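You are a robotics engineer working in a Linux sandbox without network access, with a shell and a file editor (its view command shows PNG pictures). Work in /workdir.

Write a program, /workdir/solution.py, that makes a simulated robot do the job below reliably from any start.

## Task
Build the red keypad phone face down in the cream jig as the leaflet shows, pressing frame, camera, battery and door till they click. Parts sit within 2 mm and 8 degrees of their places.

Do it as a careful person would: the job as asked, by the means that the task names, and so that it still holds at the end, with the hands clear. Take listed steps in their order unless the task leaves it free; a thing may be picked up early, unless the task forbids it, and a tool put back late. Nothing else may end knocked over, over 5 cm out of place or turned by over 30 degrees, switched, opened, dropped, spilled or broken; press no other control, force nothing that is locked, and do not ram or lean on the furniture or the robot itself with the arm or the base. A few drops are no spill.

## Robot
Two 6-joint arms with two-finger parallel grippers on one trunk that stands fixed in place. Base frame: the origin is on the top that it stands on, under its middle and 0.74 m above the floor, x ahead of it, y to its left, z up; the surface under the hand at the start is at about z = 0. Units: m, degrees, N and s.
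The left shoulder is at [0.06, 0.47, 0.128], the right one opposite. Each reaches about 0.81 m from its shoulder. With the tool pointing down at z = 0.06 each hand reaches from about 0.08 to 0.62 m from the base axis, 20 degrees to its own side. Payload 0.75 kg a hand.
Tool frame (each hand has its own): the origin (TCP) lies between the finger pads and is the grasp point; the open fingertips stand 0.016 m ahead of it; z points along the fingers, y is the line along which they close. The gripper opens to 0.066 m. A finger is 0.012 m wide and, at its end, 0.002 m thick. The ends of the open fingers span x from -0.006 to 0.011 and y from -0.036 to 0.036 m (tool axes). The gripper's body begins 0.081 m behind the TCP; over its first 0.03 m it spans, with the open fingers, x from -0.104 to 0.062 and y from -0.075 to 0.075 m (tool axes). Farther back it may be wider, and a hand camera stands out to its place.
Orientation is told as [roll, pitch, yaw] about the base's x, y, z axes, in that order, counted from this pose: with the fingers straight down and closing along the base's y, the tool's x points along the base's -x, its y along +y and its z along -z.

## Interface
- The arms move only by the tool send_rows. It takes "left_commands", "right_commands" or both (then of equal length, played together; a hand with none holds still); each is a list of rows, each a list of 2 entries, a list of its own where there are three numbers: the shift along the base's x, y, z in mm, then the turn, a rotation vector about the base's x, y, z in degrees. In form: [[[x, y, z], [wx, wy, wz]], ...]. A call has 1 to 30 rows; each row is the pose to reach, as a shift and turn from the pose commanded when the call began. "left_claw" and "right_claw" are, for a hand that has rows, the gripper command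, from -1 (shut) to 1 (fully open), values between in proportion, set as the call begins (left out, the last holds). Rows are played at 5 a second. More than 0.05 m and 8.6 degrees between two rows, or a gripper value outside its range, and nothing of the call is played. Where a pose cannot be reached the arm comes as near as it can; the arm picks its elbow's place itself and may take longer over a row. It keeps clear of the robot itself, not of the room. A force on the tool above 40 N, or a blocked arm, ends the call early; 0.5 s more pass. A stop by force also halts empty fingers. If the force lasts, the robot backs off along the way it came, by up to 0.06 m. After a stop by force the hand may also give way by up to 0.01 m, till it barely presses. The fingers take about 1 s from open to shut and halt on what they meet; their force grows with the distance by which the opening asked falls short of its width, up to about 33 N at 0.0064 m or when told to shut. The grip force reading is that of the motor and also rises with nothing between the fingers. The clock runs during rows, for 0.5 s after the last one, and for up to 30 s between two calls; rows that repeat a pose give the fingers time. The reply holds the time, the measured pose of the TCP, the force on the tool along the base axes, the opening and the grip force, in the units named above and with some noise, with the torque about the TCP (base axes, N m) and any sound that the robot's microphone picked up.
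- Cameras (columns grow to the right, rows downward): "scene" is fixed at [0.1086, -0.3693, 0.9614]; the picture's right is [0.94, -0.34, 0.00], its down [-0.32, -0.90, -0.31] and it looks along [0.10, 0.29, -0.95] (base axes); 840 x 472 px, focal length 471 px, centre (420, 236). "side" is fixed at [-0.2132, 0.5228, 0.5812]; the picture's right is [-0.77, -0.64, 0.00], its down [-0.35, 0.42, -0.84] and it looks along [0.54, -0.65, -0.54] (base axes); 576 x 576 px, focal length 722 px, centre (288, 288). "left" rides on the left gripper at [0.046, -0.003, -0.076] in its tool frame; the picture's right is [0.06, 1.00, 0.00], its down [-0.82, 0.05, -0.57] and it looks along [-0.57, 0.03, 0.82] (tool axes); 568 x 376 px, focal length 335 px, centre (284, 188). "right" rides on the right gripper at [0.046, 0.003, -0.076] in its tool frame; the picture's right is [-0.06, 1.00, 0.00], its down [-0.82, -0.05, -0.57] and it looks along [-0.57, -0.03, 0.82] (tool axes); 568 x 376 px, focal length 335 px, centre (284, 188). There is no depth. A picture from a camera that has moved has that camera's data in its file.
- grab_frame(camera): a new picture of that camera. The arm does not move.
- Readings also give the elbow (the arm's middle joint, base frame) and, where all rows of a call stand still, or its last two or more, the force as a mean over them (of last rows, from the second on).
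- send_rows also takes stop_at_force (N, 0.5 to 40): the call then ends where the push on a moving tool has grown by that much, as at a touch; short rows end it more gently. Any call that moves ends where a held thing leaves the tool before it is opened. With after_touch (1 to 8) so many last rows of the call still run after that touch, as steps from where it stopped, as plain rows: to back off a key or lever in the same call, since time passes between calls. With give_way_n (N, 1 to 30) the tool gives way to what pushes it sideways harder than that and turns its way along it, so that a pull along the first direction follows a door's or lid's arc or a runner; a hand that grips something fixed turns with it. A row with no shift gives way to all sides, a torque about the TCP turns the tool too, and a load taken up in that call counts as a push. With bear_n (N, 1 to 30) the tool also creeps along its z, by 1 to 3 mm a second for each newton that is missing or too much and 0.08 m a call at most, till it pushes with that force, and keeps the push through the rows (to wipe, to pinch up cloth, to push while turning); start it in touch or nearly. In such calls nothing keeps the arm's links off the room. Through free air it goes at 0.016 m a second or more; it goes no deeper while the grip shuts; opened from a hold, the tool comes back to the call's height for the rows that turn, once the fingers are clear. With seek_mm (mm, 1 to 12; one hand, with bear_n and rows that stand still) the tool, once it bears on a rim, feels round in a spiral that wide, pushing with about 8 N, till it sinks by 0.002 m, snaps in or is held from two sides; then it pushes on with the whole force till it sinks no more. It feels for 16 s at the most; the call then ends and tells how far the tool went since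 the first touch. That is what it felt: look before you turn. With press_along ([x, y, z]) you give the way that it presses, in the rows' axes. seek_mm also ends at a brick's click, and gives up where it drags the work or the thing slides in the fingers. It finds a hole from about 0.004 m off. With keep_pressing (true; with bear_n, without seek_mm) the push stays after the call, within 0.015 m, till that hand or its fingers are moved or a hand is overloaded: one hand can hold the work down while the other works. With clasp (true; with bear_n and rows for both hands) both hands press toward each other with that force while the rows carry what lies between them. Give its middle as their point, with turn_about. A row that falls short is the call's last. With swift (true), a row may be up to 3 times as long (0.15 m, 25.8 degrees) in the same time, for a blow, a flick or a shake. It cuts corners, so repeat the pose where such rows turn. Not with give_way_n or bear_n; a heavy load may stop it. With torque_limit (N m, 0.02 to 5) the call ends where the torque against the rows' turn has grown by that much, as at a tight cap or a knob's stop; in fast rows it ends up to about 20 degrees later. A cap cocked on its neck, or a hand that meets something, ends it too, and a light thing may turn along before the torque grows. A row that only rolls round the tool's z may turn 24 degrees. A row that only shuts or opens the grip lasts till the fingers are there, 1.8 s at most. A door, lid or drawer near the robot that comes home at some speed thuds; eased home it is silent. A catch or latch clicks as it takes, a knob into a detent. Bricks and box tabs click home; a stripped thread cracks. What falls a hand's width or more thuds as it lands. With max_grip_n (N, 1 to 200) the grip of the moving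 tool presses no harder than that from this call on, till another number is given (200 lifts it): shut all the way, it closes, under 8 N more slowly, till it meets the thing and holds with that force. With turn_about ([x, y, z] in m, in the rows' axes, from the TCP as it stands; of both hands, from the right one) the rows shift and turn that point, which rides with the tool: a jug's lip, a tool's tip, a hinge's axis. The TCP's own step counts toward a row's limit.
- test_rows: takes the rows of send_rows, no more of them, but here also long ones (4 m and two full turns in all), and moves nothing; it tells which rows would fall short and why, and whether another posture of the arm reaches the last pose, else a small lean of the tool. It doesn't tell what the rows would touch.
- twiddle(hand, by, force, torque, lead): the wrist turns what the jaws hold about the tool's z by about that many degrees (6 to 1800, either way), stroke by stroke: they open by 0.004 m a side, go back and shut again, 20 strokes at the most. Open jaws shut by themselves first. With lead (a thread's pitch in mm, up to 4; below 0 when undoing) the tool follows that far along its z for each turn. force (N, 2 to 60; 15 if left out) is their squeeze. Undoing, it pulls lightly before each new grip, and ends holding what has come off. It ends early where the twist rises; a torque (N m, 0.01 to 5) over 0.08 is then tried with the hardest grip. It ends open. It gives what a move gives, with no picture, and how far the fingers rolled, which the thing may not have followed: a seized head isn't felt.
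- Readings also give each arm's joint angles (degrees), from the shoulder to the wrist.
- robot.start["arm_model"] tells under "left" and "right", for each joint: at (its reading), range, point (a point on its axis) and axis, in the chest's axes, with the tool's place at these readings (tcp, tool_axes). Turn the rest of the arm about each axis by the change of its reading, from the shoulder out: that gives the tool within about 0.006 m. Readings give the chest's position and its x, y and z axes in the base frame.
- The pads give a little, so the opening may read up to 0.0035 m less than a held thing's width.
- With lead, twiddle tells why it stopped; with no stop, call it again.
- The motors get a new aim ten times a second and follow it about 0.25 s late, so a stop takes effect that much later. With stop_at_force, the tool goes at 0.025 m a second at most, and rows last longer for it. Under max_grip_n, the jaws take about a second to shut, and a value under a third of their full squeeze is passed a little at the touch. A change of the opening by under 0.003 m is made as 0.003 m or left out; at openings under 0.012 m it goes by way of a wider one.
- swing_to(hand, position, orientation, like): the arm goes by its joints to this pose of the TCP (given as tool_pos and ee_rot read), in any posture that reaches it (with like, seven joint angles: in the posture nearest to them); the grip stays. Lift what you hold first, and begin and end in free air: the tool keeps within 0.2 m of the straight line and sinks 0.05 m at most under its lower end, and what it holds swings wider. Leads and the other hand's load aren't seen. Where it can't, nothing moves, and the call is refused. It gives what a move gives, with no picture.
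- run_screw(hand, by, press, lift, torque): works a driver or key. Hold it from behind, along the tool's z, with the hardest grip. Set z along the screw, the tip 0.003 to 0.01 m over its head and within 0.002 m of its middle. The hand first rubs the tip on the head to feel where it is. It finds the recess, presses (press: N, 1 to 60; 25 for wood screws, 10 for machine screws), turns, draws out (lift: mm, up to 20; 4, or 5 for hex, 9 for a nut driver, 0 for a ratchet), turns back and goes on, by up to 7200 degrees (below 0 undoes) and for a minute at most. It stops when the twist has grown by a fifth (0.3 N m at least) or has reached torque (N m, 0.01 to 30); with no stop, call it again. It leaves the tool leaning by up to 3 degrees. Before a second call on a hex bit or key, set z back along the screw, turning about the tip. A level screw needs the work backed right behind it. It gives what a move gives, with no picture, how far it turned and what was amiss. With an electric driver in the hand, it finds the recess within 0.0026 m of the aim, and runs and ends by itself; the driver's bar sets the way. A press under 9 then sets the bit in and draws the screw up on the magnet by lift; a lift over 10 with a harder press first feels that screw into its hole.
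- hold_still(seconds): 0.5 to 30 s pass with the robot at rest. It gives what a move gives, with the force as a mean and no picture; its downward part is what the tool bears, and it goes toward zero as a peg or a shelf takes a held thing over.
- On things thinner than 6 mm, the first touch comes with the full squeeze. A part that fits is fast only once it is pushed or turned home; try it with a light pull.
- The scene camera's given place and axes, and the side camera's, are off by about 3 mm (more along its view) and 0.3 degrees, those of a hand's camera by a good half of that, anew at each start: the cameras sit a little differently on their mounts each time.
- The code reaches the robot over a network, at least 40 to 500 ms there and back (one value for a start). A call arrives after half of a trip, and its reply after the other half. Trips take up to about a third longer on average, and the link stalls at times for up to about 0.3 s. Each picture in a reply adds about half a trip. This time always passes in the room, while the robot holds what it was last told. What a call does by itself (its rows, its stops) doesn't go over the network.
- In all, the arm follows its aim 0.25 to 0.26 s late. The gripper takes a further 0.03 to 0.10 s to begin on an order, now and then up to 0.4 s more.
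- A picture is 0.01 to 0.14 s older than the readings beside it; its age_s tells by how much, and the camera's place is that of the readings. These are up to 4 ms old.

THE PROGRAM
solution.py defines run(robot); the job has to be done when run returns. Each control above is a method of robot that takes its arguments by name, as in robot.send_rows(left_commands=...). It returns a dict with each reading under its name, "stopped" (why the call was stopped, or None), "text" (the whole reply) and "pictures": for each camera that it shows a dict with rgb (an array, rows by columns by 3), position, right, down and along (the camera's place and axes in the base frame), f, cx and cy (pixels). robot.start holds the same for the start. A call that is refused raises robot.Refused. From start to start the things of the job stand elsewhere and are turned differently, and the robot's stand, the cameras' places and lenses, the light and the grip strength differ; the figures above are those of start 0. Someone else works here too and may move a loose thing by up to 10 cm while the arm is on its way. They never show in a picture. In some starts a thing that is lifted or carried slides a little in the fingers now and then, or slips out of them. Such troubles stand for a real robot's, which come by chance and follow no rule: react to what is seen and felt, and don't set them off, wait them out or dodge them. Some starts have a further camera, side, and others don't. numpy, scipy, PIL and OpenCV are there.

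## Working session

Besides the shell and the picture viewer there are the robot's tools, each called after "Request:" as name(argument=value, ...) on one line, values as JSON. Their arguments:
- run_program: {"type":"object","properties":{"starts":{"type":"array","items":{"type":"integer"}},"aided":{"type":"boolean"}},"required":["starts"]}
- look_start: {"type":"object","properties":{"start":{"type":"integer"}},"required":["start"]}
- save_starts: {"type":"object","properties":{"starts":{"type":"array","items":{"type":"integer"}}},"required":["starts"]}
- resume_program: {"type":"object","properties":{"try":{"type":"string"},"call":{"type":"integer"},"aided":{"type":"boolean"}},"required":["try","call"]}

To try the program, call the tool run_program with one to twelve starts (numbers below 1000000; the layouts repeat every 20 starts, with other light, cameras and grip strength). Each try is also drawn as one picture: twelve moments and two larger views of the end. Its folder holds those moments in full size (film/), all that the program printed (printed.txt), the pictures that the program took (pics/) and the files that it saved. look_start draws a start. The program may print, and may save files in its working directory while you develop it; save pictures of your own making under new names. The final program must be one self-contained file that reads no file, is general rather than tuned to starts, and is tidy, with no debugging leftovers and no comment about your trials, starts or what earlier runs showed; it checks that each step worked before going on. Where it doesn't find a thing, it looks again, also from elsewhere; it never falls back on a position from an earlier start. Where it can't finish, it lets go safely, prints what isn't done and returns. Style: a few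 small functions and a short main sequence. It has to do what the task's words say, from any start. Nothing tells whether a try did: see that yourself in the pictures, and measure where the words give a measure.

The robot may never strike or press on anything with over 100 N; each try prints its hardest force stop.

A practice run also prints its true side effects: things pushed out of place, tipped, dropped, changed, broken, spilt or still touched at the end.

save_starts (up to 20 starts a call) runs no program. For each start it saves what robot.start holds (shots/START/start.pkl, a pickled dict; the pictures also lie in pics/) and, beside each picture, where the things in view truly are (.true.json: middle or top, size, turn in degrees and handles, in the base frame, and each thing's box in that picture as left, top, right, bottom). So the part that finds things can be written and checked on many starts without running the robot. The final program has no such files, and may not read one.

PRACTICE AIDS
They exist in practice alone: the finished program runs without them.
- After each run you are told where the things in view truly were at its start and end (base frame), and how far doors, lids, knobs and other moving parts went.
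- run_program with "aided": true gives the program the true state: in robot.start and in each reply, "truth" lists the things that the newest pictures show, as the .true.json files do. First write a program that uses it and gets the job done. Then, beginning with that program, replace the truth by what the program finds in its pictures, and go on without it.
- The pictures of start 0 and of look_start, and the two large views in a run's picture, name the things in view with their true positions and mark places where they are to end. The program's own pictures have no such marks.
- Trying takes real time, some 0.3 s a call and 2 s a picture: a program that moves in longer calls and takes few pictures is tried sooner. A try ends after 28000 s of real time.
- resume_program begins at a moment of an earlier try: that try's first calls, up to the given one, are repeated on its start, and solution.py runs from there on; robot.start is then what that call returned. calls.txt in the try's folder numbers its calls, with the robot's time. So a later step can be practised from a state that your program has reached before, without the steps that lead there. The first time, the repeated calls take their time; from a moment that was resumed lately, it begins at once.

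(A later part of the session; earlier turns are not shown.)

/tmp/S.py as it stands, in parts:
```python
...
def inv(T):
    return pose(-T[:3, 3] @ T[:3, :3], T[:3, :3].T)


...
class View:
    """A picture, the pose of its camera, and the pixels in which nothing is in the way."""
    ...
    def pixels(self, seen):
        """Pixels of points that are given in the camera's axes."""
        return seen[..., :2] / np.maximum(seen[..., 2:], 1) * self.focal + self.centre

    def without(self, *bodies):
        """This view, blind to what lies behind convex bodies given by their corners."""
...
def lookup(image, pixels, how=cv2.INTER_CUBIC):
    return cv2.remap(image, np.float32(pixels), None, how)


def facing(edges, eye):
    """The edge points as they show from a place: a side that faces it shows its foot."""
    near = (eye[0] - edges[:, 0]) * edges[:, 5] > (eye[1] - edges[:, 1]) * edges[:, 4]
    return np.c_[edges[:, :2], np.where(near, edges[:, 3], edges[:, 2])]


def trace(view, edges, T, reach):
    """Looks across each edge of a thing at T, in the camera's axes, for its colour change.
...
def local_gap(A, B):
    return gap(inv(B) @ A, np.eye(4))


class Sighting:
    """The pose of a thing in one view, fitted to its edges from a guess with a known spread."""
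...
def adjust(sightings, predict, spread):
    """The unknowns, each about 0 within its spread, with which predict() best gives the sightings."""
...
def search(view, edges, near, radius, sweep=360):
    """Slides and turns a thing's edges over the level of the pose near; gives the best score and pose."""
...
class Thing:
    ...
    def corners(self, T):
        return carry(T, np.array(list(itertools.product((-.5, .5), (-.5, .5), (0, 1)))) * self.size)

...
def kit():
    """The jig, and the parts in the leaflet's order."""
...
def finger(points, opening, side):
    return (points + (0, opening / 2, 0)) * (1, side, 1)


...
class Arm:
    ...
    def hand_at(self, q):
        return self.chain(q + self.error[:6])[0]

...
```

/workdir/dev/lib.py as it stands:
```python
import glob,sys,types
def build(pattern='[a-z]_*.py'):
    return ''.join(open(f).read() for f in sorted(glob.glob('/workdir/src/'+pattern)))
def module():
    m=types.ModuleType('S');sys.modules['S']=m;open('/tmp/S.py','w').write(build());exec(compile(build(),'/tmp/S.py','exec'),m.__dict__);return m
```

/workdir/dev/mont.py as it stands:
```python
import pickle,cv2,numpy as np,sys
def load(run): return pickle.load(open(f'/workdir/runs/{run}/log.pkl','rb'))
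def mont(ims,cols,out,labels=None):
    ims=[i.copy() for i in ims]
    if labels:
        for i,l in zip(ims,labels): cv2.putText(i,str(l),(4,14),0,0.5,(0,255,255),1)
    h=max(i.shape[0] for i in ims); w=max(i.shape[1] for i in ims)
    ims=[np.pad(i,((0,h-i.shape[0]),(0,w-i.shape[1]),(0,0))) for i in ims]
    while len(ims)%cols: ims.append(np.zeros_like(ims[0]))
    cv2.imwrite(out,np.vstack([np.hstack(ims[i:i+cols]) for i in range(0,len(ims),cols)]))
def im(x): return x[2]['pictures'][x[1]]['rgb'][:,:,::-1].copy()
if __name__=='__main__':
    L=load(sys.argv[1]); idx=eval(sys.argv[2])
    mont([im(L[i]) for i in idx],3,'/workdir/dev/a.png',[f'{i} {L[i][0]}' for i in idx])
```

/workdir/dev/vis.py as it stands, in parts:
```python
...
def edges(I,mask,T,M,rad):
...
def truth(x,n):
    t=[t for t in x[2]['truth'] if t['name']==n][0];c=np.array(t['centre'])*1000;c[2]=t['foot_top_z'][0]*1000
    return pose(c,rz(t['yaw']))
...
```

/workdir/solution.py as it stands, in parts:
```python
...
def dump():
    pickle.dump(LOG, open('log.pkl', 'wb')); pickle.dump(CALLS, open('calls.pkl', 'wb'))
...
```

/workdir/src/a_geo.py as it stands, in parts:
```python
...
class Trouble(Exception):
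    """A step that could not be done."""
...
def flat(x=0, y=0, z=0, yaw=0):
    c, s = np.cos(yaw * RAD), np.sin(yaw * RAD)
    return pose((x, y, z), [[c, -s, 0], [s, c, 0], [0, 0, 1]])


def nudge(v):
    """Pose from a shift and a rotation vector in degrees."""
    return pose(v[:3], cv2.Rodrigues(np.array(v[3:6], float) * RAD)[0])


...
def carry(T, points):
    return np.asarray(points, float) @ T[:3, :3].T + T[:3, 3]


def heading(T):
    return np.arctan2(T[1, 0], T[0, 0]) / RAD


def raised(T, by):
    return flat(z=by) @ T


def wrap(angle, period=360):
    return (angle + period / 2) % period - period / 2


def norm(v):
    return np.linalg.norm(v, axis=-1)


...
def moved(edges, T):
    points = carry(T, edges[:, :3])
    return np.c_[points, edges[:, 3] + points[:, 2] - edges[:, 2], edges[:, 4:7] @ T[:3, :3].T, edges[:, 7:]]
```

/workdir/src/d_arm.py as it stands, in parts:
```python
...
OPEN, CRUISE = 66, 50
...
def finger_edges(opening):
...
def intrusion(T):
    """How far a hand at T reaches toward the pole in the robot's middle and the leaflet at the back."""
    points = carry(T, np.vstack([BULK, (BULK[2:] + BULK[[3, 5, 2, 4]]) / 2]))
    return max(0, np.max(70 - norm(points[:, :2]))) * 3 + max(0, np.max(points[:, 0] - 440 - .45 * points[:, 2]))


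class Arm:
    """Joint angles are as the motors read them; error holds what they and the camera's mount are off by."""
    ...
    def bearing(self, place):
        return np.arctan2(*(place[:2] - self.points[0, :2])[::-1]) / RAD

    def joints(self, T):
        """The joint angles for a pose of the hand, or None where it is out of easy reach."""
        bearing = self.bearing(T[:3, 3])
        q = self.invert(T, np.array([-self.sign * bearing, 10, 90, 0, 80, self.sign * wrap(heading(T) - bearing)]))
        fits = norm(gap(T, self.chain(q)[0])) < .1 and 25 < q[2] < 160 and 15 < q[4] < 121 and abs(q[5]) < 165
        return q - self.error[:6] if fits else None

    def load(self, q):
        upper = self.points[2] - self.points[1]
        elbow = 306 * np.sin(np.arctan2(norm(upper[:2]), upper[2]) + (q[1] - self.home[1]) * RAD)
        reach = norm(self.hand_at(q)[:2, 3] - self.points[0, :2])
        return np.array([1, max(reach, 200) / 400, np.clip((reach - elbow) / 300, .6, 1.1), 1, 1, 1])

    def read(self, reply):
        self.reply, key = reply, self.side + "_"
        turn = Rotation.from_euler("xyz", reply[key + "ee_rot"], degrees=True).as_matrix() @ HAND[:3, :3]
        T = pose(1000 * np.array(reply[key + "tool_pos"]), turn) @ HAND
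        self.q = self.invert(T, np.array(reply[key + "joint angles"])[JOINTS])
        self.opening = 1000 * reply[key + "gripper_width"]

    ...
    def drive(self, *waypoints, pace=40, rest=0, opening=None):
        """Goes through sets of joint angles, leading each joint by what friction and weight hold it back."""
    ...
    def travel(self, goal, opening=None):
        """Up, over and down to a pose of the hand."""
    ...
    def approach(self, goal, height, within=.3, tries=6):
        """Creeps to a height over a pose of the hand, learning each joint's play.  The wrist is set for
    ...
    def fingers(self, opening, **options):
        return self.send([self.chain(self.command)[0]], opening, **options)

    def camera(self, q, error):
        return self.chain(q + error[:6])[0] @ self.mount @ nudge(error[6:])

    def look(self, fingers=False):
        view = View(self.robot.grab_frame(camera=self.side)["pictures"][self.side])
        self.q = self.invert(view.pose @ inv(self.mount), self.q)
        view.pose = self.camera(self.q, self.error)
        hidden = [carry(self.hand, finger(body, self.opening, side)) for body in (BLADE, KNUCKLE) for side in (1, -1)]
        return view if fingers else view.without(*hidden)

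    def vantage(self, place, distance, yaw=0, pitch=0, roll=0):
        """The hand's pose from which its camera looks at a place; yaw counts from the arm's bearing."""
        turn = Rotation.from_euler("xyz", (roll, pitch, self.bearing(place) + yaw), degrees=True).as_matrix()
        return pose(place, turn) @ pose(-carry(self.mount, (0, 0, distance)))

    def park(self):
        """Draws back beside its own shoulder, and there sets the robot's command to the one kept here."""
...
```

```bash
cd /workdir/src; cat > e_task.py <<'E'


# ---------------------------------------------------------------- finding things

REST, TABLE, JIG_TOP = 16, 0, 11
SPOTS = [flat(x, y) for x in (140, 270, 400) for y in range(-380, 300, 150)]
JIG_VIEWS = [(180, 0, 0, 0), (150, 60, 0, 0), (150, -60, 0, 0), (220, 0, -22, 0), (170, 0, 0, 25),
             (170, 0, 0, -25), (150, 0, 22, 0), (140, 125, 5, 0), (140, -125, 5, 0), (135, 0, 0, 0)]


def level(T, z=None):
    return flat(T[0, 3], T[1, 3], T[2, 3] if z is None else z, heading(T))


def calibrate(arm, jig):
    """Learns the arm's and its camera's errors, and the jig's pose, from views of the jig and the fingers."""
    angles, jigs, tips = [], [], []
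    spread = np.r_[[4] * 6, [2] * 3, [.25] * 3, 8, 8, 1, .05, .05, 2]
    arm.jig = jig.pose

    def predict(x):
        return [inv(arm.camera(q, x[:12])) @ jig.pose @ nudge(x[12:]) for q in angles] + \
               [inv(arm.mount @ nudge(x[6:12]))] * len(tips)

    for stance in JIG_VIEWS:
        goal = arm.vantage(arm.jig[:3, 3], *stance)
        if arm.joints(goal) is None or intrusion(goal):
            continue
        arm.travel(goal, OPEN)
        view = arm.look()
        tries = []
        for tilt in itertools.product((0, -4, 4), repeat=2):
            _, guess = search(view, jig.edges, arm.jig @ nudge((0, 0, 0, *tilt, 0)), 50, 24)
            tries.append(Sighting(view, jig.edges, guess, (9, 9, 9, 5, 5, 5), (9, 7, 5, 4, 3, 2, 1.5, 1.5)))
            if tries[-1].score > .85:
                break
        best = max(tries, key=lambda s: s.score)
        if best.score > .7 and best.shown > .4:
            angles.append(arm.q)
            jigs.append(best)
        tip = Sighting(view.bare, finger_edges(arm.opening), arm.hand, (3, 3, 3, .4, .4, .4), (12, 8, 5, 3, 2, 1.5))
        tips += [tip] if tip.score > .7 else []
        if jigs:
            x = adjust(jigs + tips, predict, spread)
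            arm.error, arm.jig = x[:12], jig.pose @ nudge(x[12:])
    if len(jigs) < 4:
        raise Trouble("the %s hand does not see the jig well enough" % arm.side)


class Bench:
    """The two arms, the jig and the parts."""

    def __init__(self, robot):
        self.robot, self.arms, self.busy = robot, [Arm(robot, "left"), Arm(robot, "right")], None
        self.jig, self.parts = kit()
        self.jig.built, self.edges = np.eye(4), self.jig.edges

    def use(self, arm):
        """Lets one arm work at a time."""
        if self.busy not in (None, arm):
            self.busy.park()
        self.busy = arm
        return arm

    def overview(self):
        self.use(None)
        return View(self.robot.grab_frame(camera="scene")["pictures"]["scene"])

    def survey(self):
        """Gives the jig and the larger parts a first place from the scene camera."""
        for arm in self.arms:
            arm.park()
        view = self.overview()
        for thing in [self.jig] + sorted(self.parts, key=lambda p: -p.size[0]):
            if thing.size[0] > 20:
                score, T = spot(view, thing, flat(290, -40, 0, -90), 340)
                if score > .3:
                    thing.pose, view = T, view.without(thing.corners(T))
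        if self.jig.pose is None:
            raise Trouble("the jig is not to be seen")
        self.jig.pose = level(self.jig.pose, JIG_TOP)

    def nearest(self, T):
        return sorted(self.arms, key=lambda arm: norm(arm.points[0, :2] - T[:2, 3]))

    def view_of(self, T, distance, stances, arms=None):
        """A hand's view of a place, from the first stance that is in reach and clear of the room."""
        options = [(intrusion(goal) + k, arm, goal) for arm in arms or self.nearest(T)[:1]
                   for k, stance in enumerate(stances) for goal in [arm.vantage(T[:3, 3], distance, *stance)]
                   if arm.joints(goal) is not None]
        if not options:
            return None
        _, arm, goal = min(options, key=lambda option: option[0])
        self.use(arm).travel(goal, OPEN)
        return arm.look()

    def leads(self, part):
        """Poses at which a part may lie: where it was last seen, then the best of ever more views."""
        if part.pose is not None:
            yield part.pose
        known = [p.pose for p in self.parts[::-1] if p.pose is not None and p.built is None and p.size[0] < 30]
        around = part.pose if part.pose is not None else known[0] if known else self.jig.pose
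        for place in [around, None] + sorted(SPOTS, key=lambda T: norm(gap(T, around)[:2])):
            if place is None:
                view, place, radius = self.overview(), flat(290, -40), 340
            else:
                view, radius = self.view_of(place, 240, [(0, 25), (0, 10), (0, -5), (40, 10), (-40, 10)]), 170
            if view:
                score, T = spot(view, part, flat(*place[:2, 3], 0, heading(around)), radius)
                if score > .35:
                    yield T

    def grasp(self, part, T):
        """The best arm for a part at T, and its hand's pose on the part."""
        seat, options = self.jig.pose @ part.base.built @ part.seat, []
        for arm, turn, lean in itertools.product(self.arms, (0, 180), (0, -3, 3, -6, 6, -9, 9, -12, 12, -15, 15)):
            hold = flat(0, 0, part.tips, turn) @ nudge((0, 0, 0, 0, lean, 0))
            qs = [arm.joints(raised(end @ hold, 25)) for end in (T, seat)]
            if all(q is not None and q[2] > 30 for q in qs):
                cost = 4 * abs(lean) + intrusion(T @ hold) + sum(abs(q[5]) / 20 + abs(q[2] - 85) / 10 for q in qs)
                options.append((cost, arm, hold))
        if not options:
            raise Trouble("the %s is out of reach" % part.name)
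        return min(options, key=lambda option: option[0])[1:]

    def locate(self, part):
        """Finds a part from two sides, and ends with the open hand over it."""
        for lead in self.leads(part):
            arm, hold = self.grasp(part, lead)
            yaw = wrap(heading(lead @ hold) - arm.bearing(lead[:3, 3]))
            stances = [(yaw + k * np.sign(yaw), 0) for k in (-70, 70, -45, 45)] + [(0, -15)]
            first = self.view_of(lead, 135, stances, [arm])
            one = first and recognise(first, part, lead, 45)
            if not one:
                continue
            part.pose = level(one.pose)
            other, hold = self.grasp(part, part.pose)
            if other is not arm:
                continue
            arm.travel(raised(part.pose @ hold, 22), min(OPEN, part.size[1] + 16))
            second = arm.look()
            two = recognise(second, part, part.pose, 20, 20)
            if two:
                x = adjust([one, two], lambda x: [inv(v.pose) @ part.pose @ nudge(x) for v in (first, second)],
                           (20, 20, 20, .5, .5, 10))
                part.pose = level(part.pose @ nudge(x))
                return arm, hold
        raise Trouble("the %s is not to be found" % part.name)

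    def pick(self, part):
        arm, hold = self.locate(part)
        goal = part.pose @ hold
        arm.approach(goal, 6, .5)
        arm.approach(goal, 0)
        arm.fingers(0, max_grip_n=part.grip)
        hold = inv(arm.hand) @ part.pose
        hold[1, 3] = 0
        arm.drive(arm.joints(raised(arm.hand, 12)), pace=8)
        return arm, hold

    def place(self, arm, part, hold):
        seat = arm.jig @ part.base.built @ part.seat
        arm.travel(raised(seat @ inv(hold), 12))
        view = arm.look()
        held = Sighting(view, part.edges, arm.hand @ hold, (1.5, 1, .3, 1, 1, 3), (6, 4, 3, 2, 1.5, 1.5))
        hold = inv(arm.hand) @ held.pose
        base = Sighting(view.without(part.corners(held.pose)), self.edges, arm.jig, (.4, .4, .2, .1, .1, .15))
        goal = base.pose @ part.base.built @ part.seat @ inv(hold)
        arm.approach(goal, 4.5)
        arm.approach(goal, max(0, 2.2 - part.tips) if part.base is not self.jig else 0.3, tries=3)
        arm.fingers(part.size[1] + 7)
        arm.drive(arm.joints(raised(arm.hand, 22)), pace=10, rest=1)

    def inspect(self, arm, part):
        arm.fingers(OPEN)
        view = arm.look()
        base = Sighting(view.without(part.corners(arm.jig @ part.base.built @ part.seat)), self.edges, arm.jig,
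                        (.4, .4, .2, .1, .1, .15))
        seen = Sighting(view, part.edges, base.pose @ part.base.built @ part.seat, (2, 2, .5, 1, 1, 4), (8, 6, 4, 3, 2, 1.5))
        part.built = level(inv(base.pose) @ seen.pose, (part.base.built @ part.seat)[2, 3])
        covered = np.all(abs(carry(inv(part.built), self.edges[:, :3])[:, :2]) < part.size[:2] / 2 + 1, 1)
        self.edges = np.vstack([self.edges[~covered], moved(part.edges, part.built)])

    def fit(self, part):
        arm, hold = self.pick(part)
        self.place(arm, part, hold)
        self.inspect(arm, part)


def spot(view, thing, near, radius):
    """The best match of a thing in a wide view, on a rest or on the table."""
    return max((search(view, thing.edges, level(near, z), radius, thing.period) for z in (REST, TABLE)),
               key=lambda match: match[0])


def recognise(view, part, near, radius, sweep=360):
    """A good sighting of a part close to a pose, or None."""
    for z in (near[2, 3], REST, TABLE, JIG_TOP - 2):
        _, guess = search(view, part.edges, level(near, z), radius, min(sweep, part.period))
        seen = Sighting(view, part.edges, guess, (3, 3, 2, 1, 1, 4))
        if seen.score > .6 and seen.shown > .3:
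            return seen


def run(robot):
    bench = Bench(robot)
    bench.survey()
    for arm in bench.arms[::-1]:
        calibrate(bench.use(arm), bench.jig)
    for part in bench.parts:
        bench.fit(part)
    bench.use(None)
E
python - <<'E'
import re
p='/workdir/src/d_arm.py';s=open(p).read()
s=s.replace("def look(self, fingers=False):","def look(self):")
s=s.replace("""        return view if fingers else view.without(*hidden)
""","""        view.bare = view.without()
        return view.without(*hidden)
""")
open(p,'w').write(s)
E
cd ../dev; cat > hooks.py <<'E'


# ======== dev hooks
import pickle, time, os, traceback
np.set_printoptions(precision=2, suppress=True, linewidth=200)
NM={'display':'display module','keymat':'rubber keymat','circuit board':'keypad circuit board','camera':'camera module','SIM card':'sim card','battery':'keypad battery'}
class Spy:
    def __init__(s, robot):
        s.r, s.start, s.Refused, s.n, s.truth, s.t = robot, robot.start, robot.Refused, 0, {}, 0
        s.f = open('calls.pkl', 'wb'); pickle.dump(('start', {}, robot.start), s.f)
    def __getattr__(s, name):
        def call(**kw):
            try: r = getattr(s.r, name)(**kw)
            except s.Refused as e:
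                s.n += 1; print('   REFUSED', name, e); pickle.dump((name, kw, None), s.f); raise
            s.n += 1; s.t = r.get('t', s.t); pickle.dump((name, kw, r), s.f); s.f.flush()
            for t in r.get('truth') or []: s.truth[t['name']] = t
            extra = [l for l in r['text'].split('\n') if not l.startswith(('t:', 'left', 'right', 'chest', 'stops so far')) and l.strip()]
            if name != 'grab_frame' and (extra or r['stopped']): print('   ! #%d' % s.n, name, r['stopped'], extra)
            return r
        return call
SPY = None; VIEWS = []; VERB = 1
def p6(T): return np.r_[T[:3, 3], Rotation.from_matrix(T[:3, :3]).as_euler('xyz', degrees=True)]
def tr(name):
    t = SPY.truth.get(NM.get(name, name))
    return t and np.r_[np.array(t['centre'][:2]) * 1000, np.array(t['foot_top_z']) * 1000, t['yaw']].round(1)
def after(owner, name, fn):
    old = owner[name] if isinstance(owner, dict) else getattr(owner, name)
    def new(*a, **k):
        n0 = SPY.n; r = old(*a, **k); fn(r, n0, *a, **k); return r
    if isinstance(owner, dict): owner[name] = new
    else: setattr(owner, name, new)
def _s(r, n0, s, view, edges, guess, *a, **k):
    if VERB > 1: print('     sight n%d score %.2f shown %.2f' % (len(edges), s.score, s.shown), local_gap(s.pose, guess))
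after(Sighting, '__init__', _s)
after(Arm, 'approach', lambda r, n0, s, goal, h, *a, **k: print('   approach %.1f: %d calls, miss' % (h, SPY.n - n0), r, 'turn', gap(s.hand, goal)[3:]))
after(Arm, 'look', lambda r, n0, s: VIEWS.append((SPY.n, s.side, s.q.copy(), s.opening, r.pose)))
after(globals(), 'calibrate', lambda r, n0, arm, jig: print('cal', arm.side, arm.error, p6(arm.jig), 't', SPY.t))
after(Bench, 'locate', lambda r, n0, s, p: print(' located #%d' % SPY.n, p.name, r[0].side, p6(p.pose)[[0, 1, 2, 5]], 'true', tr(p.name), 'hold', p6(r[1])[[4, 5]]))
after(Bench, 'pick', lambda r, n0, s, p: r and print(' picked #%d' % SPY.n, 'width %.1f' % r[0].opening, 'force', r[0].reply[r[0].side + '_grasp_force'], 'hold', p6(r[1])))
def _f(r, n0, s, p):
    print('FIT #%d t%.0f' % (SPY.n, SPY.t), p.name, p6(inv(p.base.built @ p.seat) @ p.built)[[0, 1, 5]], 'true', tr(p.name)); save(s)
after(Bench, 'fit', _f)
def save(b):
    r = b.robot; b.robot = None
    for a in b.arms: a.robot = None
    import io
    st = dict(arms=[dict(a.__dict__) for a in b.arms], busy=b.busy and b.busy.side, edges=b.edges, things=[(t.pose, t.built) for t in [b.jig] + b.parts])
    pickle.dump(st, open('state_%d.pkl' % (SPY.n + BASE), 'wb')); b.robot = r
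    for a in b.arms: a.robot = r
def restore(robot, path):
    st = pickle.load(open(path, 'rb')); b = Bench.__new__(Bench); b.robot = robot; b.jig, b.parts = kit(); b.edges = st['edges']; b.arms = []
    for d in st['arms']:
        a = Arm.__new__(Arm); a.__dict__.update(d); a.robot = robot; b.arms.append(a)
    b.busy = {a.side: a for a in b.arms}.get(st['busy'])
    for t, (T, B) in zip([b.jig] + b.parts, st['things']): t.pose, t.built = T, B
    return b
BASE = 0; final_run = run; main = None
def run(robot):
    global SPY
    SPY = Spy(robot); t0 = time.time()
    try: (main or final_run)(SPY)
    except Exception: print(traceback.format_exc()[-1200:])
    pickle.dump(VIEWS, open('views.pkl', 'wb')); print('calls', SPY.n, 'sim', SPY.t, 'real %.0f' % (time.time() - t0), 'cpu %.0f' % time.process_time())
E
cat > mk.py <<'E'
import sys,lib
s=lib.build()
if sys.argv[1:]!=['final']:
    s+=open('/workdir/dev/hooks.py').read()+(open(sys.argv[1]).read() if sys.argv[1:] else '')
open('/workdir/solution.py','w').write(s);compile(s,'s','exec');print(len(s.split('\n')),'lines')
E
cat > x1.py <<'E'
VERB = 2
def main(robot):
    b = Bench(robot); b.survey()
    print([(p.name, p6(p.pose)[[0,1,2,5]].round(0).tolist()) for p in [b.jig]+b.parts if p.pose is not None])
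    for arm in b.arms[::-1]: calibrate(b.use(arm), b.jig)
    save(b)
E
python mk.py x1.py
```

```text
817 lines
```

Request:
run_program(starts=[0], aided=true)

```text
start 0: the program ran to its end; ended at 98 s after 49 calls; force stops 0; side effects: none; picture: runs/010_start0/film.png
truly, at the start (base frame, m): front housing middle [0.211, 0.177, 0.02], turned -85.0 degrees; rubber keymat middle [0.286, 0.221, 0.018], turned -85.0 degrees; display module middle [0.292, 0.145, 0.018], turned -85.0 degrees; earpiece middle [0.202, -0.135, 0.018], turned -71.0 degrees; microphone middle [0.218, -0.182, 0.018], turned -71.0 degrees; keypad circuit board middle [0.368, 0.191, 0.017], turned -85.0 degrees; loudspeaker middle [0.272, -0.111, 0.018], turned -71.0 degrees; vibration motor middle [0.29, -0.163, 0.018], turned -71.0 degrees; sim card middle [0.306, -0.211, 0.016], turned -71.0 degrees; middle frame middle [0.235, -0.363, 0.005], turned 177.0 degrees; camera module middle [0.234, -0.23, 0.019], turned -71.0 degrees; keypad battery middle [0.362, -0.133, 0.019], turned -71.0 degrees; battery door middle [0.39, 0.03, 0.004], turned 2.0 degrees; housing parts rest middle [0.291, 0.184, 0.008], turned -85.0 degrees; small parts rest middle [0.296, -0.156, 0.008], turned -71.0 degrees; keypad phone leaflet middle [0.609, -0.037, 0.133], turned -88.0 degrees
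truly, at the end (base frame, m): front housing middle [0.211, 0.177, 0.02], turned -85.0 degrees; rubber keymat middle [0.286, 0.221, 0.018], turned -85.0 degrees; display module middle [0.292, 0.145, 0.018], turned -85.0 degrees; earpiece middle [0.202, -0.135, 0.018], turned -71.0 degrees; microphone middle [0.218, -0.182, 0.018], turned -71.0 degrees; keypad circuit board middle [0.368, 0.191, 0.017], turned -85.0 degrees; loudspeaker middle [0.272, -0.111, 0.018], turned -71.0 degrees; vibration motor middle [0.29, -0.163, 0.018], turned -71.0 degrees; sim card middle [0.306, -0.211, 0.016], turned -71.0 degrees; middle frame middle [0.235, -0.363, 0.005], turned 177.0 degrees; camera module middle [0.234, -0.23, 0.019], turned -71.0 degrees; keypad battery middle [0.362, -0.133, 0.019], turned -71.0 degrees; battery door middle [0.39, 0.03, 0.004], turned 2.0 degrees; housing parts rest middle [0.291, 0.184, 0.008], turned -85.0 degrees; small parts rest middle [0.296, -0.156, 0.008], turned -71.0 degrees; charge indicator middle [0.235, 0.365, 0.014], turned -90.0 degrees
 -0.16]
     sight n76 score 1.00 shown 1.00 [ 0.05 -0.01 -0.13 -0.04  0.03 -0.01]
     sight n308 score 0.94 shown 0.94 [ 0.16  0.56  0.39 -0.16 -0.12  0.16]
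     sight n76 score 0.99 shown 1.00 [ 0.03  0.   -0.09 -0.05  0.02 -0.02]
     sight n308 score 0.97 shown 0.61 [-0.01  0.14 -0.08 -0.42  0.06 -0.01]
     sight n76 score 1.00 shown 1.00 [ 0.02  0.01 -0.07 -0.02  0.02  0.  ]
     sight n308 score 0.97 shown 0.84 [ 0.19 -0.03  0.05 -0.4  -0.17 -0.02]
     sight n76 score 1.00 shown 1.00 [ 0.05 -0.   -0.11 -0.01  0.04  0.01]
     sight n308 score 0.99 shown 0.81 [-0.44 -0.05  0.09 -0.25  0.03 -0.02]
     sight n76 score 0.99 shown 1.00 [ 0.03  0.   -0.1   0.    0.07 -0.  ]
cal right [-2.55  0.04 -0.12  6.61  0.86 -5.31  0.05 -0.76  0.45  0.07 -0.24  0.09] [261.09  14.02  11.49  -0.29   0.05 -90.1 ] t 53.1
     sight n308 score 0.97 shown 0.93 [-0.53 -0.42  3.11  2.91  0.2   0.52]
     sight n76 score 1.00 shown 1.00 [-1.47  1.56  2.12 -0.24  0.16  0.07]
     sight n308 score 0.99 shown 0.62 [ 0.02  0.61 -0.51 -0.03  0.18 -0.02]
     sight n76 score 0.97 shown 1.00 [-0.06  0.    0.1  -0.05  0.07 -0.04]
     sight n308 score 0.97 shown 0.87 [-1.07  0.11  0.32 -0.06 -0.23  0.05]
     sight n76 score 1.00 shown 1.00 [-0.01 -0.01  0.02 -0.08  0.02 -0.03]
     sight n308 score 0.95 shown 0.95 [-0.25 -0.01  0.49  0.1   0.04  0.08]
     sight n76 score 1.00 shown 1.00 [ 0.03 -0.01  0.01 -0.12  0.01 -0.03]
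     sight n308 score 0.98 shown 1.00 [-0.09  0.11  0.03  0.18  0.19  0.06]
     sight n76 score 0.99 shown 1.00 [ 0.03  0.02 -0.03 -0.14  0.02 -0.07]
     sight n308 score 0.99 shown 0.94 [ 0.34 -0.19  0.08  0.11 -0.28  0.02]
     sight n76 score 0.99 shown 1.00 [ 0.03 -0.05 -0.03 -0.13  0.02 -0.02]
     sight n308 score 0.95 shown 0.93 [ 0.26 -0.21 -0.19  0.02  0.1  -0.01]
     sight n76 score 0.99 shown 1.00 [ 0.   -0.01  0.   -0.11  0.09 -0.04]
     sight n308 score 0.99 shown 0.83 [ 0.19 -0.19 -0.04 -0.2   0.07  0.04]
     sight n76 score 1.00 shown 1.00 [-0.01 -0.   -0.01 -0.16  0.08 -0.08]
     sight n308 score 0.99 shown 0.61 [ 0.02 -0.33 -0.3  -0.25  0.01 -0.02]
     sight n76 score 0.99 shown 1.00 [-0.02  0.01  0.06 -0.15  0.09 -0.09]
     sight n308 score 0.98 shown 0.80 [ 0.08  0.04  0.05  0.04 -0.02 -0.  ]
     sight n76 score 1.00 shown 1.00 [-0.04 -0.01  0.01 -0.11  0.14 -0.04]
cal left [-1.22 -0.04  0.06  2.85  1.    2.91 -1.71 -0.26  2.47 -0.09  0.    0.16] [258.32   9.66  11.03   0.09  -0.01 -90.05] t 98.1
calls 49 sim 98.1 real 132 cpu 10
```

```bash
cd /workdir/dev; cat > off.py <<'E'
import lib;S=lib.module()
import pickle,numpy as np,cv2,glob,types
from scipy.spatial.transform import Rotation
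np.set_printoptions(precision=2,suppress=True,linewidth=200)
def p6(T): return np.r_[T[:3,3],Rotation.from_matrix(T[:3,:3]).as_euler('xyz',degrees=True)]
def calls(run):
    out=[];f=open(f'/workdir/runs/{run}/calls.pkl','rb')
    while True:
        try: out.append(pickle.load(f))
        except Exception: return out
def views(run): return pickle.load(open(f'/workdir/runs/{run}/views.pkl','rb'))
def state(run,n=None):
    fs=sorted(glob.glob(f'/workdir/runs/{run}/state_*.pkl'),key=lambda f:int(f.split('_')[-1][:-4]))
    st=pickle.load(open(fs[-1] if n is None else f'/workdir/runs/{run}/state_{n}.pkl','rb'));A={}
    for d in st['arms']:
        a=S.Arm.__new__(S.Arm);a.__dict__.update(d);A[a.side]=a
    return A,st
def view(C,rec,arm=None):
    n,side,q,op,T=rec;v=S.View(C[n][2]['pictures'][side]);v.pose=T if arm is None else arm.camera(q,arm.error)
    if arm is None: return v
    v.bare=v.without();H=arm.hand_at(q)
    return v.without(*[S.carry(H,S.finger(b,op,s)) for b in(S.BLADE,S.KNUCKLE) for s in(1,-1)])
def bgr(v,g=.8): return np.ascontiguousarray((np.clip(v.image,0,1)**g*255).astype('u1')[:,:,::-1])
def overlay(v,items,box=None,k=2,g=.8):
    a=bgr(v,g);a[v.clear<.5]//=2
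    x0,y0,x1,y1=box or (0,0,a.shape[1],a.shape[0]);a=cv2.resize(a[y0:y1,x0:x1],None,fx=k,fy=k,interpolation=cv2.INTER_CUBIC)
    for edges,T in items:
        Tc=S.inv(v.pose)@T;d,J,sh,ok=S.trace(v,edges,Tc,1.5)
        for u,e,o,s in zip(v.pixels(S.carry(Tc,S.facing(edges,S.inv(Tc)[:3,3]))),d,ok,sh):
            if s: cv2.circle(a,tuple(np.round(((u-(x0,y0)+.5)*k-.5)*16).astype(int).tolist()),14,(0,255,0) if o and abs(e)<.7 else (0,0,255),-1,cv2.LINE_AA,4)
    return a
from mont import mont
E
cat > o1.py <<'E'
from off import *
import sys
run=sys.argv[1];C=calls(run);V=views(run);A,st=state(run);jig,parts=S.kit()
for side,arm in A.items():
    R=[r for r in V if r[1]==side][:10];vs=[view(C,r,arm) for r in R]
    js=[S.Sighting(v,jig.edges,arm.jig,(9,9,9,5,5,5)) for v in vs];tp=[S.Sighting(v.bare,S.finger_edges(r[3]),arm.hand_at(r[2]),(3,3,3,.4,.4,.4)) for v,r in zip(vs,R)]
    J0=S.flat(260,10,11,-90)
    for name,extra in(('plain',[1e-3]*3),('flex',[3,3,1e-3])):
        def pred(x): return [S.inv(arm.camera(r[2]+np.r_[0,x[18]*(arm.load(r[2])[1]-1),x[19]*(arm.load(r[2])[2]-1),0,0,0],x[:12]))@J0@S.nudge(x[12:18]) for r in R]+[S.inv(arm.mount@S.nudge(x[6:12]))]*len(tp)
        x=S.adjust(js+tp,pred,np.r_[[4]*6,[2]*3,[.25]*3,8,8,1,.05,.05,2,extra])
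        M=np.array([S.local_gap(T,s.seen) for T,s in zip(pred(x),js+tp)]);chi=[m@s.firm@m-2*m@s.pull for m,s in zip(M,js+tp)]
        print(side,name,x,'chi',np.round(chi,0))
        if name=='plain': print(np.c_[M[:len(js)],[r[2] for r in R]].round(2))
    if side=='right': mont([overlay(vs[i],[(jig.edges,js[i].pose)],k=1) for i in(0,3,6,7)],2,'a.png')
E
python o1.py 010_start0
```

```text
left plain [-1.33 -0.04  0.05  2.85  1.    2.9  -1.71 -0.25  2.47 -0.09  0.    0.16 -0.03 -0.8   0.06  0.09 -0.    0.06 -0.    0.    0.  ] chi [ 5.  1.  5.  4.  9. 10.  4.  5.  6.  1.  2.  3.  3.  2.  2.  2.  2.  3.  2.  2.]
[[   0.27    0.03   -0.07   -0.08    0.      0.01   67.39   21.72   88.42    0.09   70.05    0.58]
 [   0.06   -0.11    0.12   -0.1    -0.02    0.04   72.28   30.01   79.27   -2.93   69.36   62.16]
 [   0.06   -0.2     0.02   -0.01    0.07   -0.02   64.04   28.98   81.39   -3.31   68.11  -66.82]
 [   0.44    0.13   -0.36   -0.05   -0.     -0.01   68.97    0.43  122.71   -3.71   33.34   -1.21]
 [   0.04   -0.01   -0.11   -0.16   -0.13    0.01   82.1    26.9    87.03  -27.9    73.31   20.01]
 [  -0.07    0.07    0.05   -0.19    0.21   -0.03   54.43   25.79   86.39   22.1    73.33  -25.  ]
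 [  -0.15    0.15    0.14   -0.03   -0.07    0.     68.11   46.31   51.08   -2.85  103.71   -2.86]
 [  -0.16    0.06    0.02    0.16   -0.05   -0.03   68.95   35.27   71.33    1.59   69.08  121.31]
 [  -0.03    0.27    0.3     0.23   -0.01    0.02   66.54   34.74   72.61   -7.09   68.38 -127.6 ]
 [  -0.07   -0.04   -0.04   -0.05    0.02    0.     68.05   28.17   84.94   -2.79   65.3    -2.85]]
left flex [-1.33  0.05 -0.02  2.85  1.01  2.91 -1.71 -0.27  2.49 -0.09  0.    0.16  0.19 -0.71 -0.19  0.09  0.    0.06 -0.11  0.03  0.  ] chi [4. 1. 5. 3. 9. 9. 4. 4. 7. 1. 2. 2. 2. 2. 2. 2. 2. 3. 2. 2.]
right plain [-2.49  0.04 -0.12  6.61  0.86 -5.31  0.05 -0.75  0.45  0.08 -0.24  0.09 -4.26  0.53  0.48 -0.29  0.05 -0.03  0.   -0.    0.  ] chi [ 4.  7. 11. 14.  9. 12. 36.  8. 14. 17.  0.  0.  0.  0.  0.  0.  0.  0.  0.  0.]
[[  -0.21   -0.04   -0.23    0.16    0.02    0.04   67.48   24.     84.52    0.18   71.45    0.05]
 [  -0.22    0.08   -0.25    0.08   -0.08    0.03   65.72   33.81   73.08   -6.09   72.59  -60.41]
 [   0.21    0.28    0.08    0.13    0.08   -0.02   73.76   34.39   71.94   -6.13   72.75   69.54]
 [   0.04    0.29    0.01    0.21   -0.04    0.07   70.4     4.01  117.89   -6.42   35.08    5.78]
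 [  -0.37   -0.13   -0.09    0.02   -0.09    0.01   56.94   30.58   80.17   18.52   76.05  -15.44]
 [   0.26    0.12   -0.15    0.19    0.13    0.13   83.4    30.79   79.26  -31.3    75.65   26.27]
 [  -0.18   -0.46   -0.33    0.11    0.12   -0.13   70.14   54.52   35.61   -6.45  111.43    5.37]
 [   0.04   -0.17    0.06    0.27   -0.06   -0.     68.93   39.85   63.01  -10.93   73.19 -119.36]
 [  -0.16   -0.01   -0.06    0.33    0.1     0.01   71.02   40.24   62.54   -2.35   73.24  130.09]
 [   0.38    0.05   -0.09    0.24   -0.02    0.02   70.19   32.56   77.36   -6.53   69.35    5.24]]
right flex [-2.49 -0.06 -0.03  6.61  0.85 -5.3   0.04 -0.76  0.43  0.06 -0.24  0.1  -3.94  0.38  0.83 -0.29  0.06 -0.04  0.05 -0.16  0.  ] chi [ 4.  8. 10. 14.  9.  8. 37.  8. 13. 16.  0.  0.  0.  0.  0.  0.  0.  0.  0.  0.]
```

View /workdir/dev/a.png

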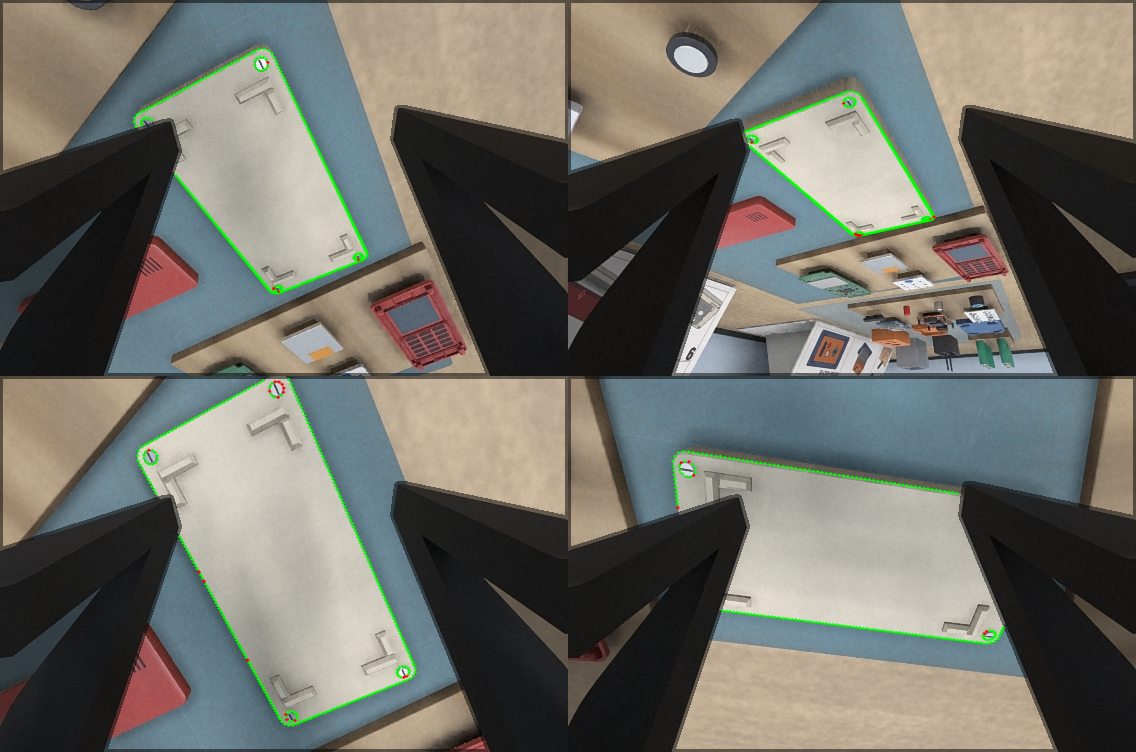

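```bash
cd /workdir/dev; cat > o2.py <<'E'
from off import *
import sys
run=sys.argv[1];C=calls(run);V=views(run);A,st=state(run);jig,parts=S.kit()
def warp(v,k,k1=0):
    v.focal*=k
    if k1:
        yy,xx=np.mgrid[:376,:568].astype('f4');d=np.stack([xx,yy],-1)-v.centre;r2=(d**2).sum(-1,keepdims=True)/v.focal**2
        v.image=S.lookup(v.image,v.centre+d*(1+k1*r2))
    v.bare.image=v.image;v.bare.focal=v.focal
    return v
for side,arm in A.items():
  for k,k1,tl in ((1,0,.05),(1,0,1),(.99,0,1),(1.01,0,1),(1,-.01,1),(1,.01,1)):
    R=[r for r in V if r[1]==side][:10];vs=[warp(view(C,r,arm),k,k1) for r in R]
    js=[S.Sighting(v,jig.edges,arm.jig,(9,9,9,5,5,5)) for v in vs];tp=[S.Sighting(v.bare,S.finger_edges(r[3]),arm.hand_at(r[2]),(3,3,3,.4,.4,.4)) for v,r in zip(vs,R)]
    J0=S.flat(260,10,11,-90)
    def pred(x): return [S.inv(arm.camera(r[2],x[:12]))@J0@S.nudge(x[12:18]) for r in R]+[S.inv(arm.mount@S.nudge(x[6:12]))]*len(tp)
    x=S.adjust(js+tp,pred,np.r_[[4]*6,[2]*3,[.25]*3,8,8,1,tl,tl,2])
    M=np.array([S.local_gap(T,s.seen) for T,s in zip(pred(x),js+tp)]);chi=[m@s.firm@m-2*m@s.pull for m,s in zip(M,js+tp)]
    res=np.concatenate([(lambda t:t[0][t[3]])(S.trace(v,jig.edges,s.seen,1.5)) for v,s in zip(vs,js)])
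    print(side,k,k1,tl,x,'chi %.0f %.0f'%(sum(chi[:10]),sum(chi[10:])),'edge med %.3f'%np.median(abs(res)))
E
python o2.py 010_start0
```

```text
left 1 0 0.05 [-1.33 -0.04  0.05  2.85  1.    2.9  -1.71 -0.25  2.47 -0.09  0.    0.16 -0.04 -0.8   0.06  0.09 -0.    0.06] chi 50 23 edge med 0.074
left 1 0 1 [-1.33 -0.17  0.06  2.83  1.01  2.88 -1.74 -0.27  2.49 -0.09  0.02  0.16  0.14 -0.66  1.17  0.21 -0.11  0.03] chi 48 19 edge med 0.074
left 0.99 0 1 [-1.33 -0.1   0.01  2.83  1.07  2.9  -1.75 -0.37  3.51 -0.15  0.03  0.16  0.01 -0.74  1.07  0.23 -0.1   0.04] chi 97 42 edge med 0.080
left 1.01 0 1 [-1.33 -0.26  0.11  2.83  0.95  2.87 -1.73 -0.17  1.47 -0.04  0.02  0.16  0.27 -0.6   1.28  0.2  -0.13  0.02] chi 61 18 edge med 0.089
left 1 -0.01 1 [-1.33 -0.11  0.02  2.84  1.03  2.91 -1.73 -0.24  2.66 -0.09  0.01  0.17  0.13 -0.7   0.89  0.16 -0.08  0.05] chi 55 16 edge med 0.084
left 1 0.01 1 [-1.33 -0.25  0.1   2.83  0.98  2.86 -1.75 -0.3   2.35 -0.09  0.03  0.16  0.19 -0.63  1.49  0.28 -0.16  0.02] chi 75 33 edge med 0.079
right 1 0 0.05 [-2.49  0.04 -0.12  6.61  0.86 -5.31  0.05 -0.75  0.45  0.08 -0.24  0.09 -4.26  0.53  0.48 -0.29  0.05 -0.03] chi 132 3 edge med 0.072
right 1 0 1 [-2.5   0.23 -0.12  6.69  0.86 -5.21 -0.08 -0.75  0.43  0.07 -0.17  0.11 -4.    0.21 -1.16 -0.61 -0.06 -0.14] chi 94 6 edge med 0.072
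right 0.99 0 1 [-2.49  0.31 -0.18  6.68  0.93 -5.18 -0.06 -0.84  1.46  0.02 -0.18  0.1  -3.85  0.14 -1.26 -0.59 -0.08 -0.15] chi 151 28 edge med 0.077
right 1.01 0 1 [-2.5   0.15 -0.07  6.69  0.8  -5.24 -0.09 -0.66 -0.61  0.12 -0.16  0.11 -4.15  0.3  -0.98 -0.62 -0.03 -0.12] chi 97 8 edge med 0.092
right 1 -0.01 1 [-2.49  0.28 -0.14  6.69  0.87 -5.18 -0.11 -0.72  0.56  0.07 -0.15  0.11 -3.96  0.16 -1.45 -0.67 -0.08 -0.16] chi 98 7 edge med 0.081
right 1 0.01 1 [-2.5   0.17 -0.09  6.68  0.84 -5.25 -0.05 -0.79  0.32  0.07 -0.19  0.1  -4.04  0.27 -0.84 -0.54 -0.03 -0.11] chi 114 21 edge med 0.077
```

```bash
cd /workdir/dev; cat > o3.py <<'E'
from off import *
import sys,copy
run=sys.argv[1];C=calls(run);V=views(run);A,st=state(run);jig,parts=S.kit()
for side,arm in A.items():
  R=[r for r in V if r[1]==side][:10];vs=[view(C,r,arm) for r in R]
  js=[S.Sighting(v,jig.edges,arm.jig,(9,9,9,5,5,5)) for v in vs];tp=[S.Sighting(v.bare,S.finger_edges(r[3]),arm.hand_at(r[2]),(3,3,3,.4,.4,.4)) for v,r in zip(vs,R)]
  J0=S.flat(260,10,11,-90);qm=np.mean([r[2] for r in R],0)
  def fit(name,n,sig,cam,tl=.05):
    def pred(x): return [S.inv(cam(r[2],x[:12],x[18:]))@J0@S.nudge(x[12:18]) for r in R]+[S.inv(arm.mount@S.nudge(x[6:12]))]*len(tp)
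    x=S.adjust(js+tp,pred,np.r_[[4]*6,[2]*3,[.25]*3,8,8,1,tl,tl,2,[sig]*n])
    M=np.array([S.local_gap(T,s.seen) for T,s in zip(pred(x),js+tp)]);chi=[m@s.firm@m-2*m@s.pull for m,s in zip(M,js+tp)]
    print(side,name,x[:6],x[12:18],x[18:],'chi %.0f %.0f'%(sum(chi[:10]),sum(chi[10:])))
  fit('gain',6,3,lambda q,e,g:arm.camera(q+g*(q-qm)/100,e))
  fit('sincos',12,3,lambda q,e,g:arm.camera(q+g[:6]*np.sin((q-qm)*S.RAD)+g[6:]*(np.cos((q-qm)*S.RAD)-1),e))
  for j in range(6):
    def cam(q,e,g):
        a=copy.copy(arm);a.axes=arm.axes.copy();a.points=arm.points.copy();a.axes[j]=S.nudge(np.r_[0,0,0,g[:3]])[:3,:3]@a.axes[j];a.points[j]+=g[3:];return a.camera(q,e)
    fit('axis%d'%j,6,2,cam)
E
python o3.py 010_start0
```

```text
left gain [-1.33  0.09 -0.01  2.85  0.95  2.9 ] [ 0.27 -0.66 -0.64  0.09  0.    0.06] [-0.26 -0.4  -0.21 -0.2  -0.13 -0.01] chi 42 22
left sincos [-1.33  0.01  0.08  2.85  0.93  2.92] [-0.06 -0.81 -0.48  0.09  0.01  0.06] [-0.13 -0.2  -0.15 -0.14 -0.11  0.    0.05 -0.29  0.19 -0.15 -0.27  0.01] chi 40 22
left axis0 [-1.31 -0.01  0.01  2.78  1.09  2.88] [-0.26 -0.91  0.01  0.    0.    0.  ] [ 0.69  0.43 -0.    0.55 -0.16 -0.01] chi 43 16
left axis1 [-1.33 -0.05  0.12  2.88  0.94  2.96] [-0.16 -0.98 -0.13  0.08 -0.    0.12] [ 0.04 -0.06  0.04  0.42 -0.58  0.76] chi 41 21
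left axis2 [-1.34 -0.04  0.08  2.88  0.97  2.96] [ 0.05 -0.88 -0.33  0.07 -0.    0.12] [-0.02  0.04 -0.   -0.21  0.28 -0.39] chi 43 21
left axis3 [-1.33 -0.04  0.01  2.85  1.08  2.9 ] [-0.09 -0.83  0.27  0.08  0.02  0.06] [ 0.08  0.03 -0.11  0.61  0.44 -0.03] chi 46 22
left axis4 [-1.34 -0.04  0.09  2.85  0.96  2.91] [ 0.04 -0.81 -0.23  0.08 -0.01  0.08] [ 0.01  0.   -0.05  0.13 -0.18  0.3 ] chi 47 22
left axis5 [-1.32 -0.08  0.08  2.88  0.9   2.95] [ 0.18 -0.87  0.19  0.1   0.02  0.14] [ 0.17  0.   -0.   -0.05 -0.27 -0.  ] chi 45 9
right gain [-2.48  0.34 -0.34  6.61  0.68 -5.28] [-5.59  1.04 -0.81 -0.26  0.12 -0.06] [-0.54 -0.09  0.12  0.11 -0.05 -0.02] chi 113 2
right sincos [-2.46  0.46 -0.5   6.56  0.73 -5.24] [-6.1   1.23 -1.08 -0.24  0.12 -0.07] [-0.3   0.01  0.2   0.12  0.04 -0.02  0.84 -0.35  0.1  -0.79  0.14 -0.  ] chi 112 1
right axis0 [-2.29 -0.05 -0.07  6.72  0.71 -5.23] [-4.46 -0.51  0.6  -0.02  0.02  0.08] [ 0.53 -0.62 -0.    1.35 -0.05  0.01] chi 82 6
right axis1 [-2.54 -0.25  0.19  6.64  0.79 -5.39] [-2.94  0.1   0.61 -0.24  0.07  0.04] [ 0.01  0.01  0.18 -1.44 -0.83  0.12] chi 97 3
right axis2 [-2.49 -0.24  0.21  6.51  0.77 -5.4 ] [-3.03  0.18  1.16 -0.26  0.07  0.06] [-0.03 -0.02  0.18  0.87  0.5  -0.34] chi 95 2
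right axis3 [-2.43  0.05 -0.04  6.5   0.72 -5.2 ] [-4.43  0.58  0.17 -0.21  0.06 -0.06] [ 0.05 -0.09 -0.11  0.26 -0.46  0.44] chi 125 2
right axis4 [-2.48 -0.02 -0.08  6.64  0.88 -5.27] [-4.05  0.46  0.91 -0.27  0.04 -0.02] [-0.12 -0.07 -0.22 -0.27 -0.15  0.02] chi 85 3
right axis5 [-2.53  0.06 -0.11  6.64  0.89 -5.49] [-4.13  0.67  0.32 -0.2   0.02  0.08] [-0.13 -0.2   0.   -0.44  0.45 -0.  ] chi 115 3
```

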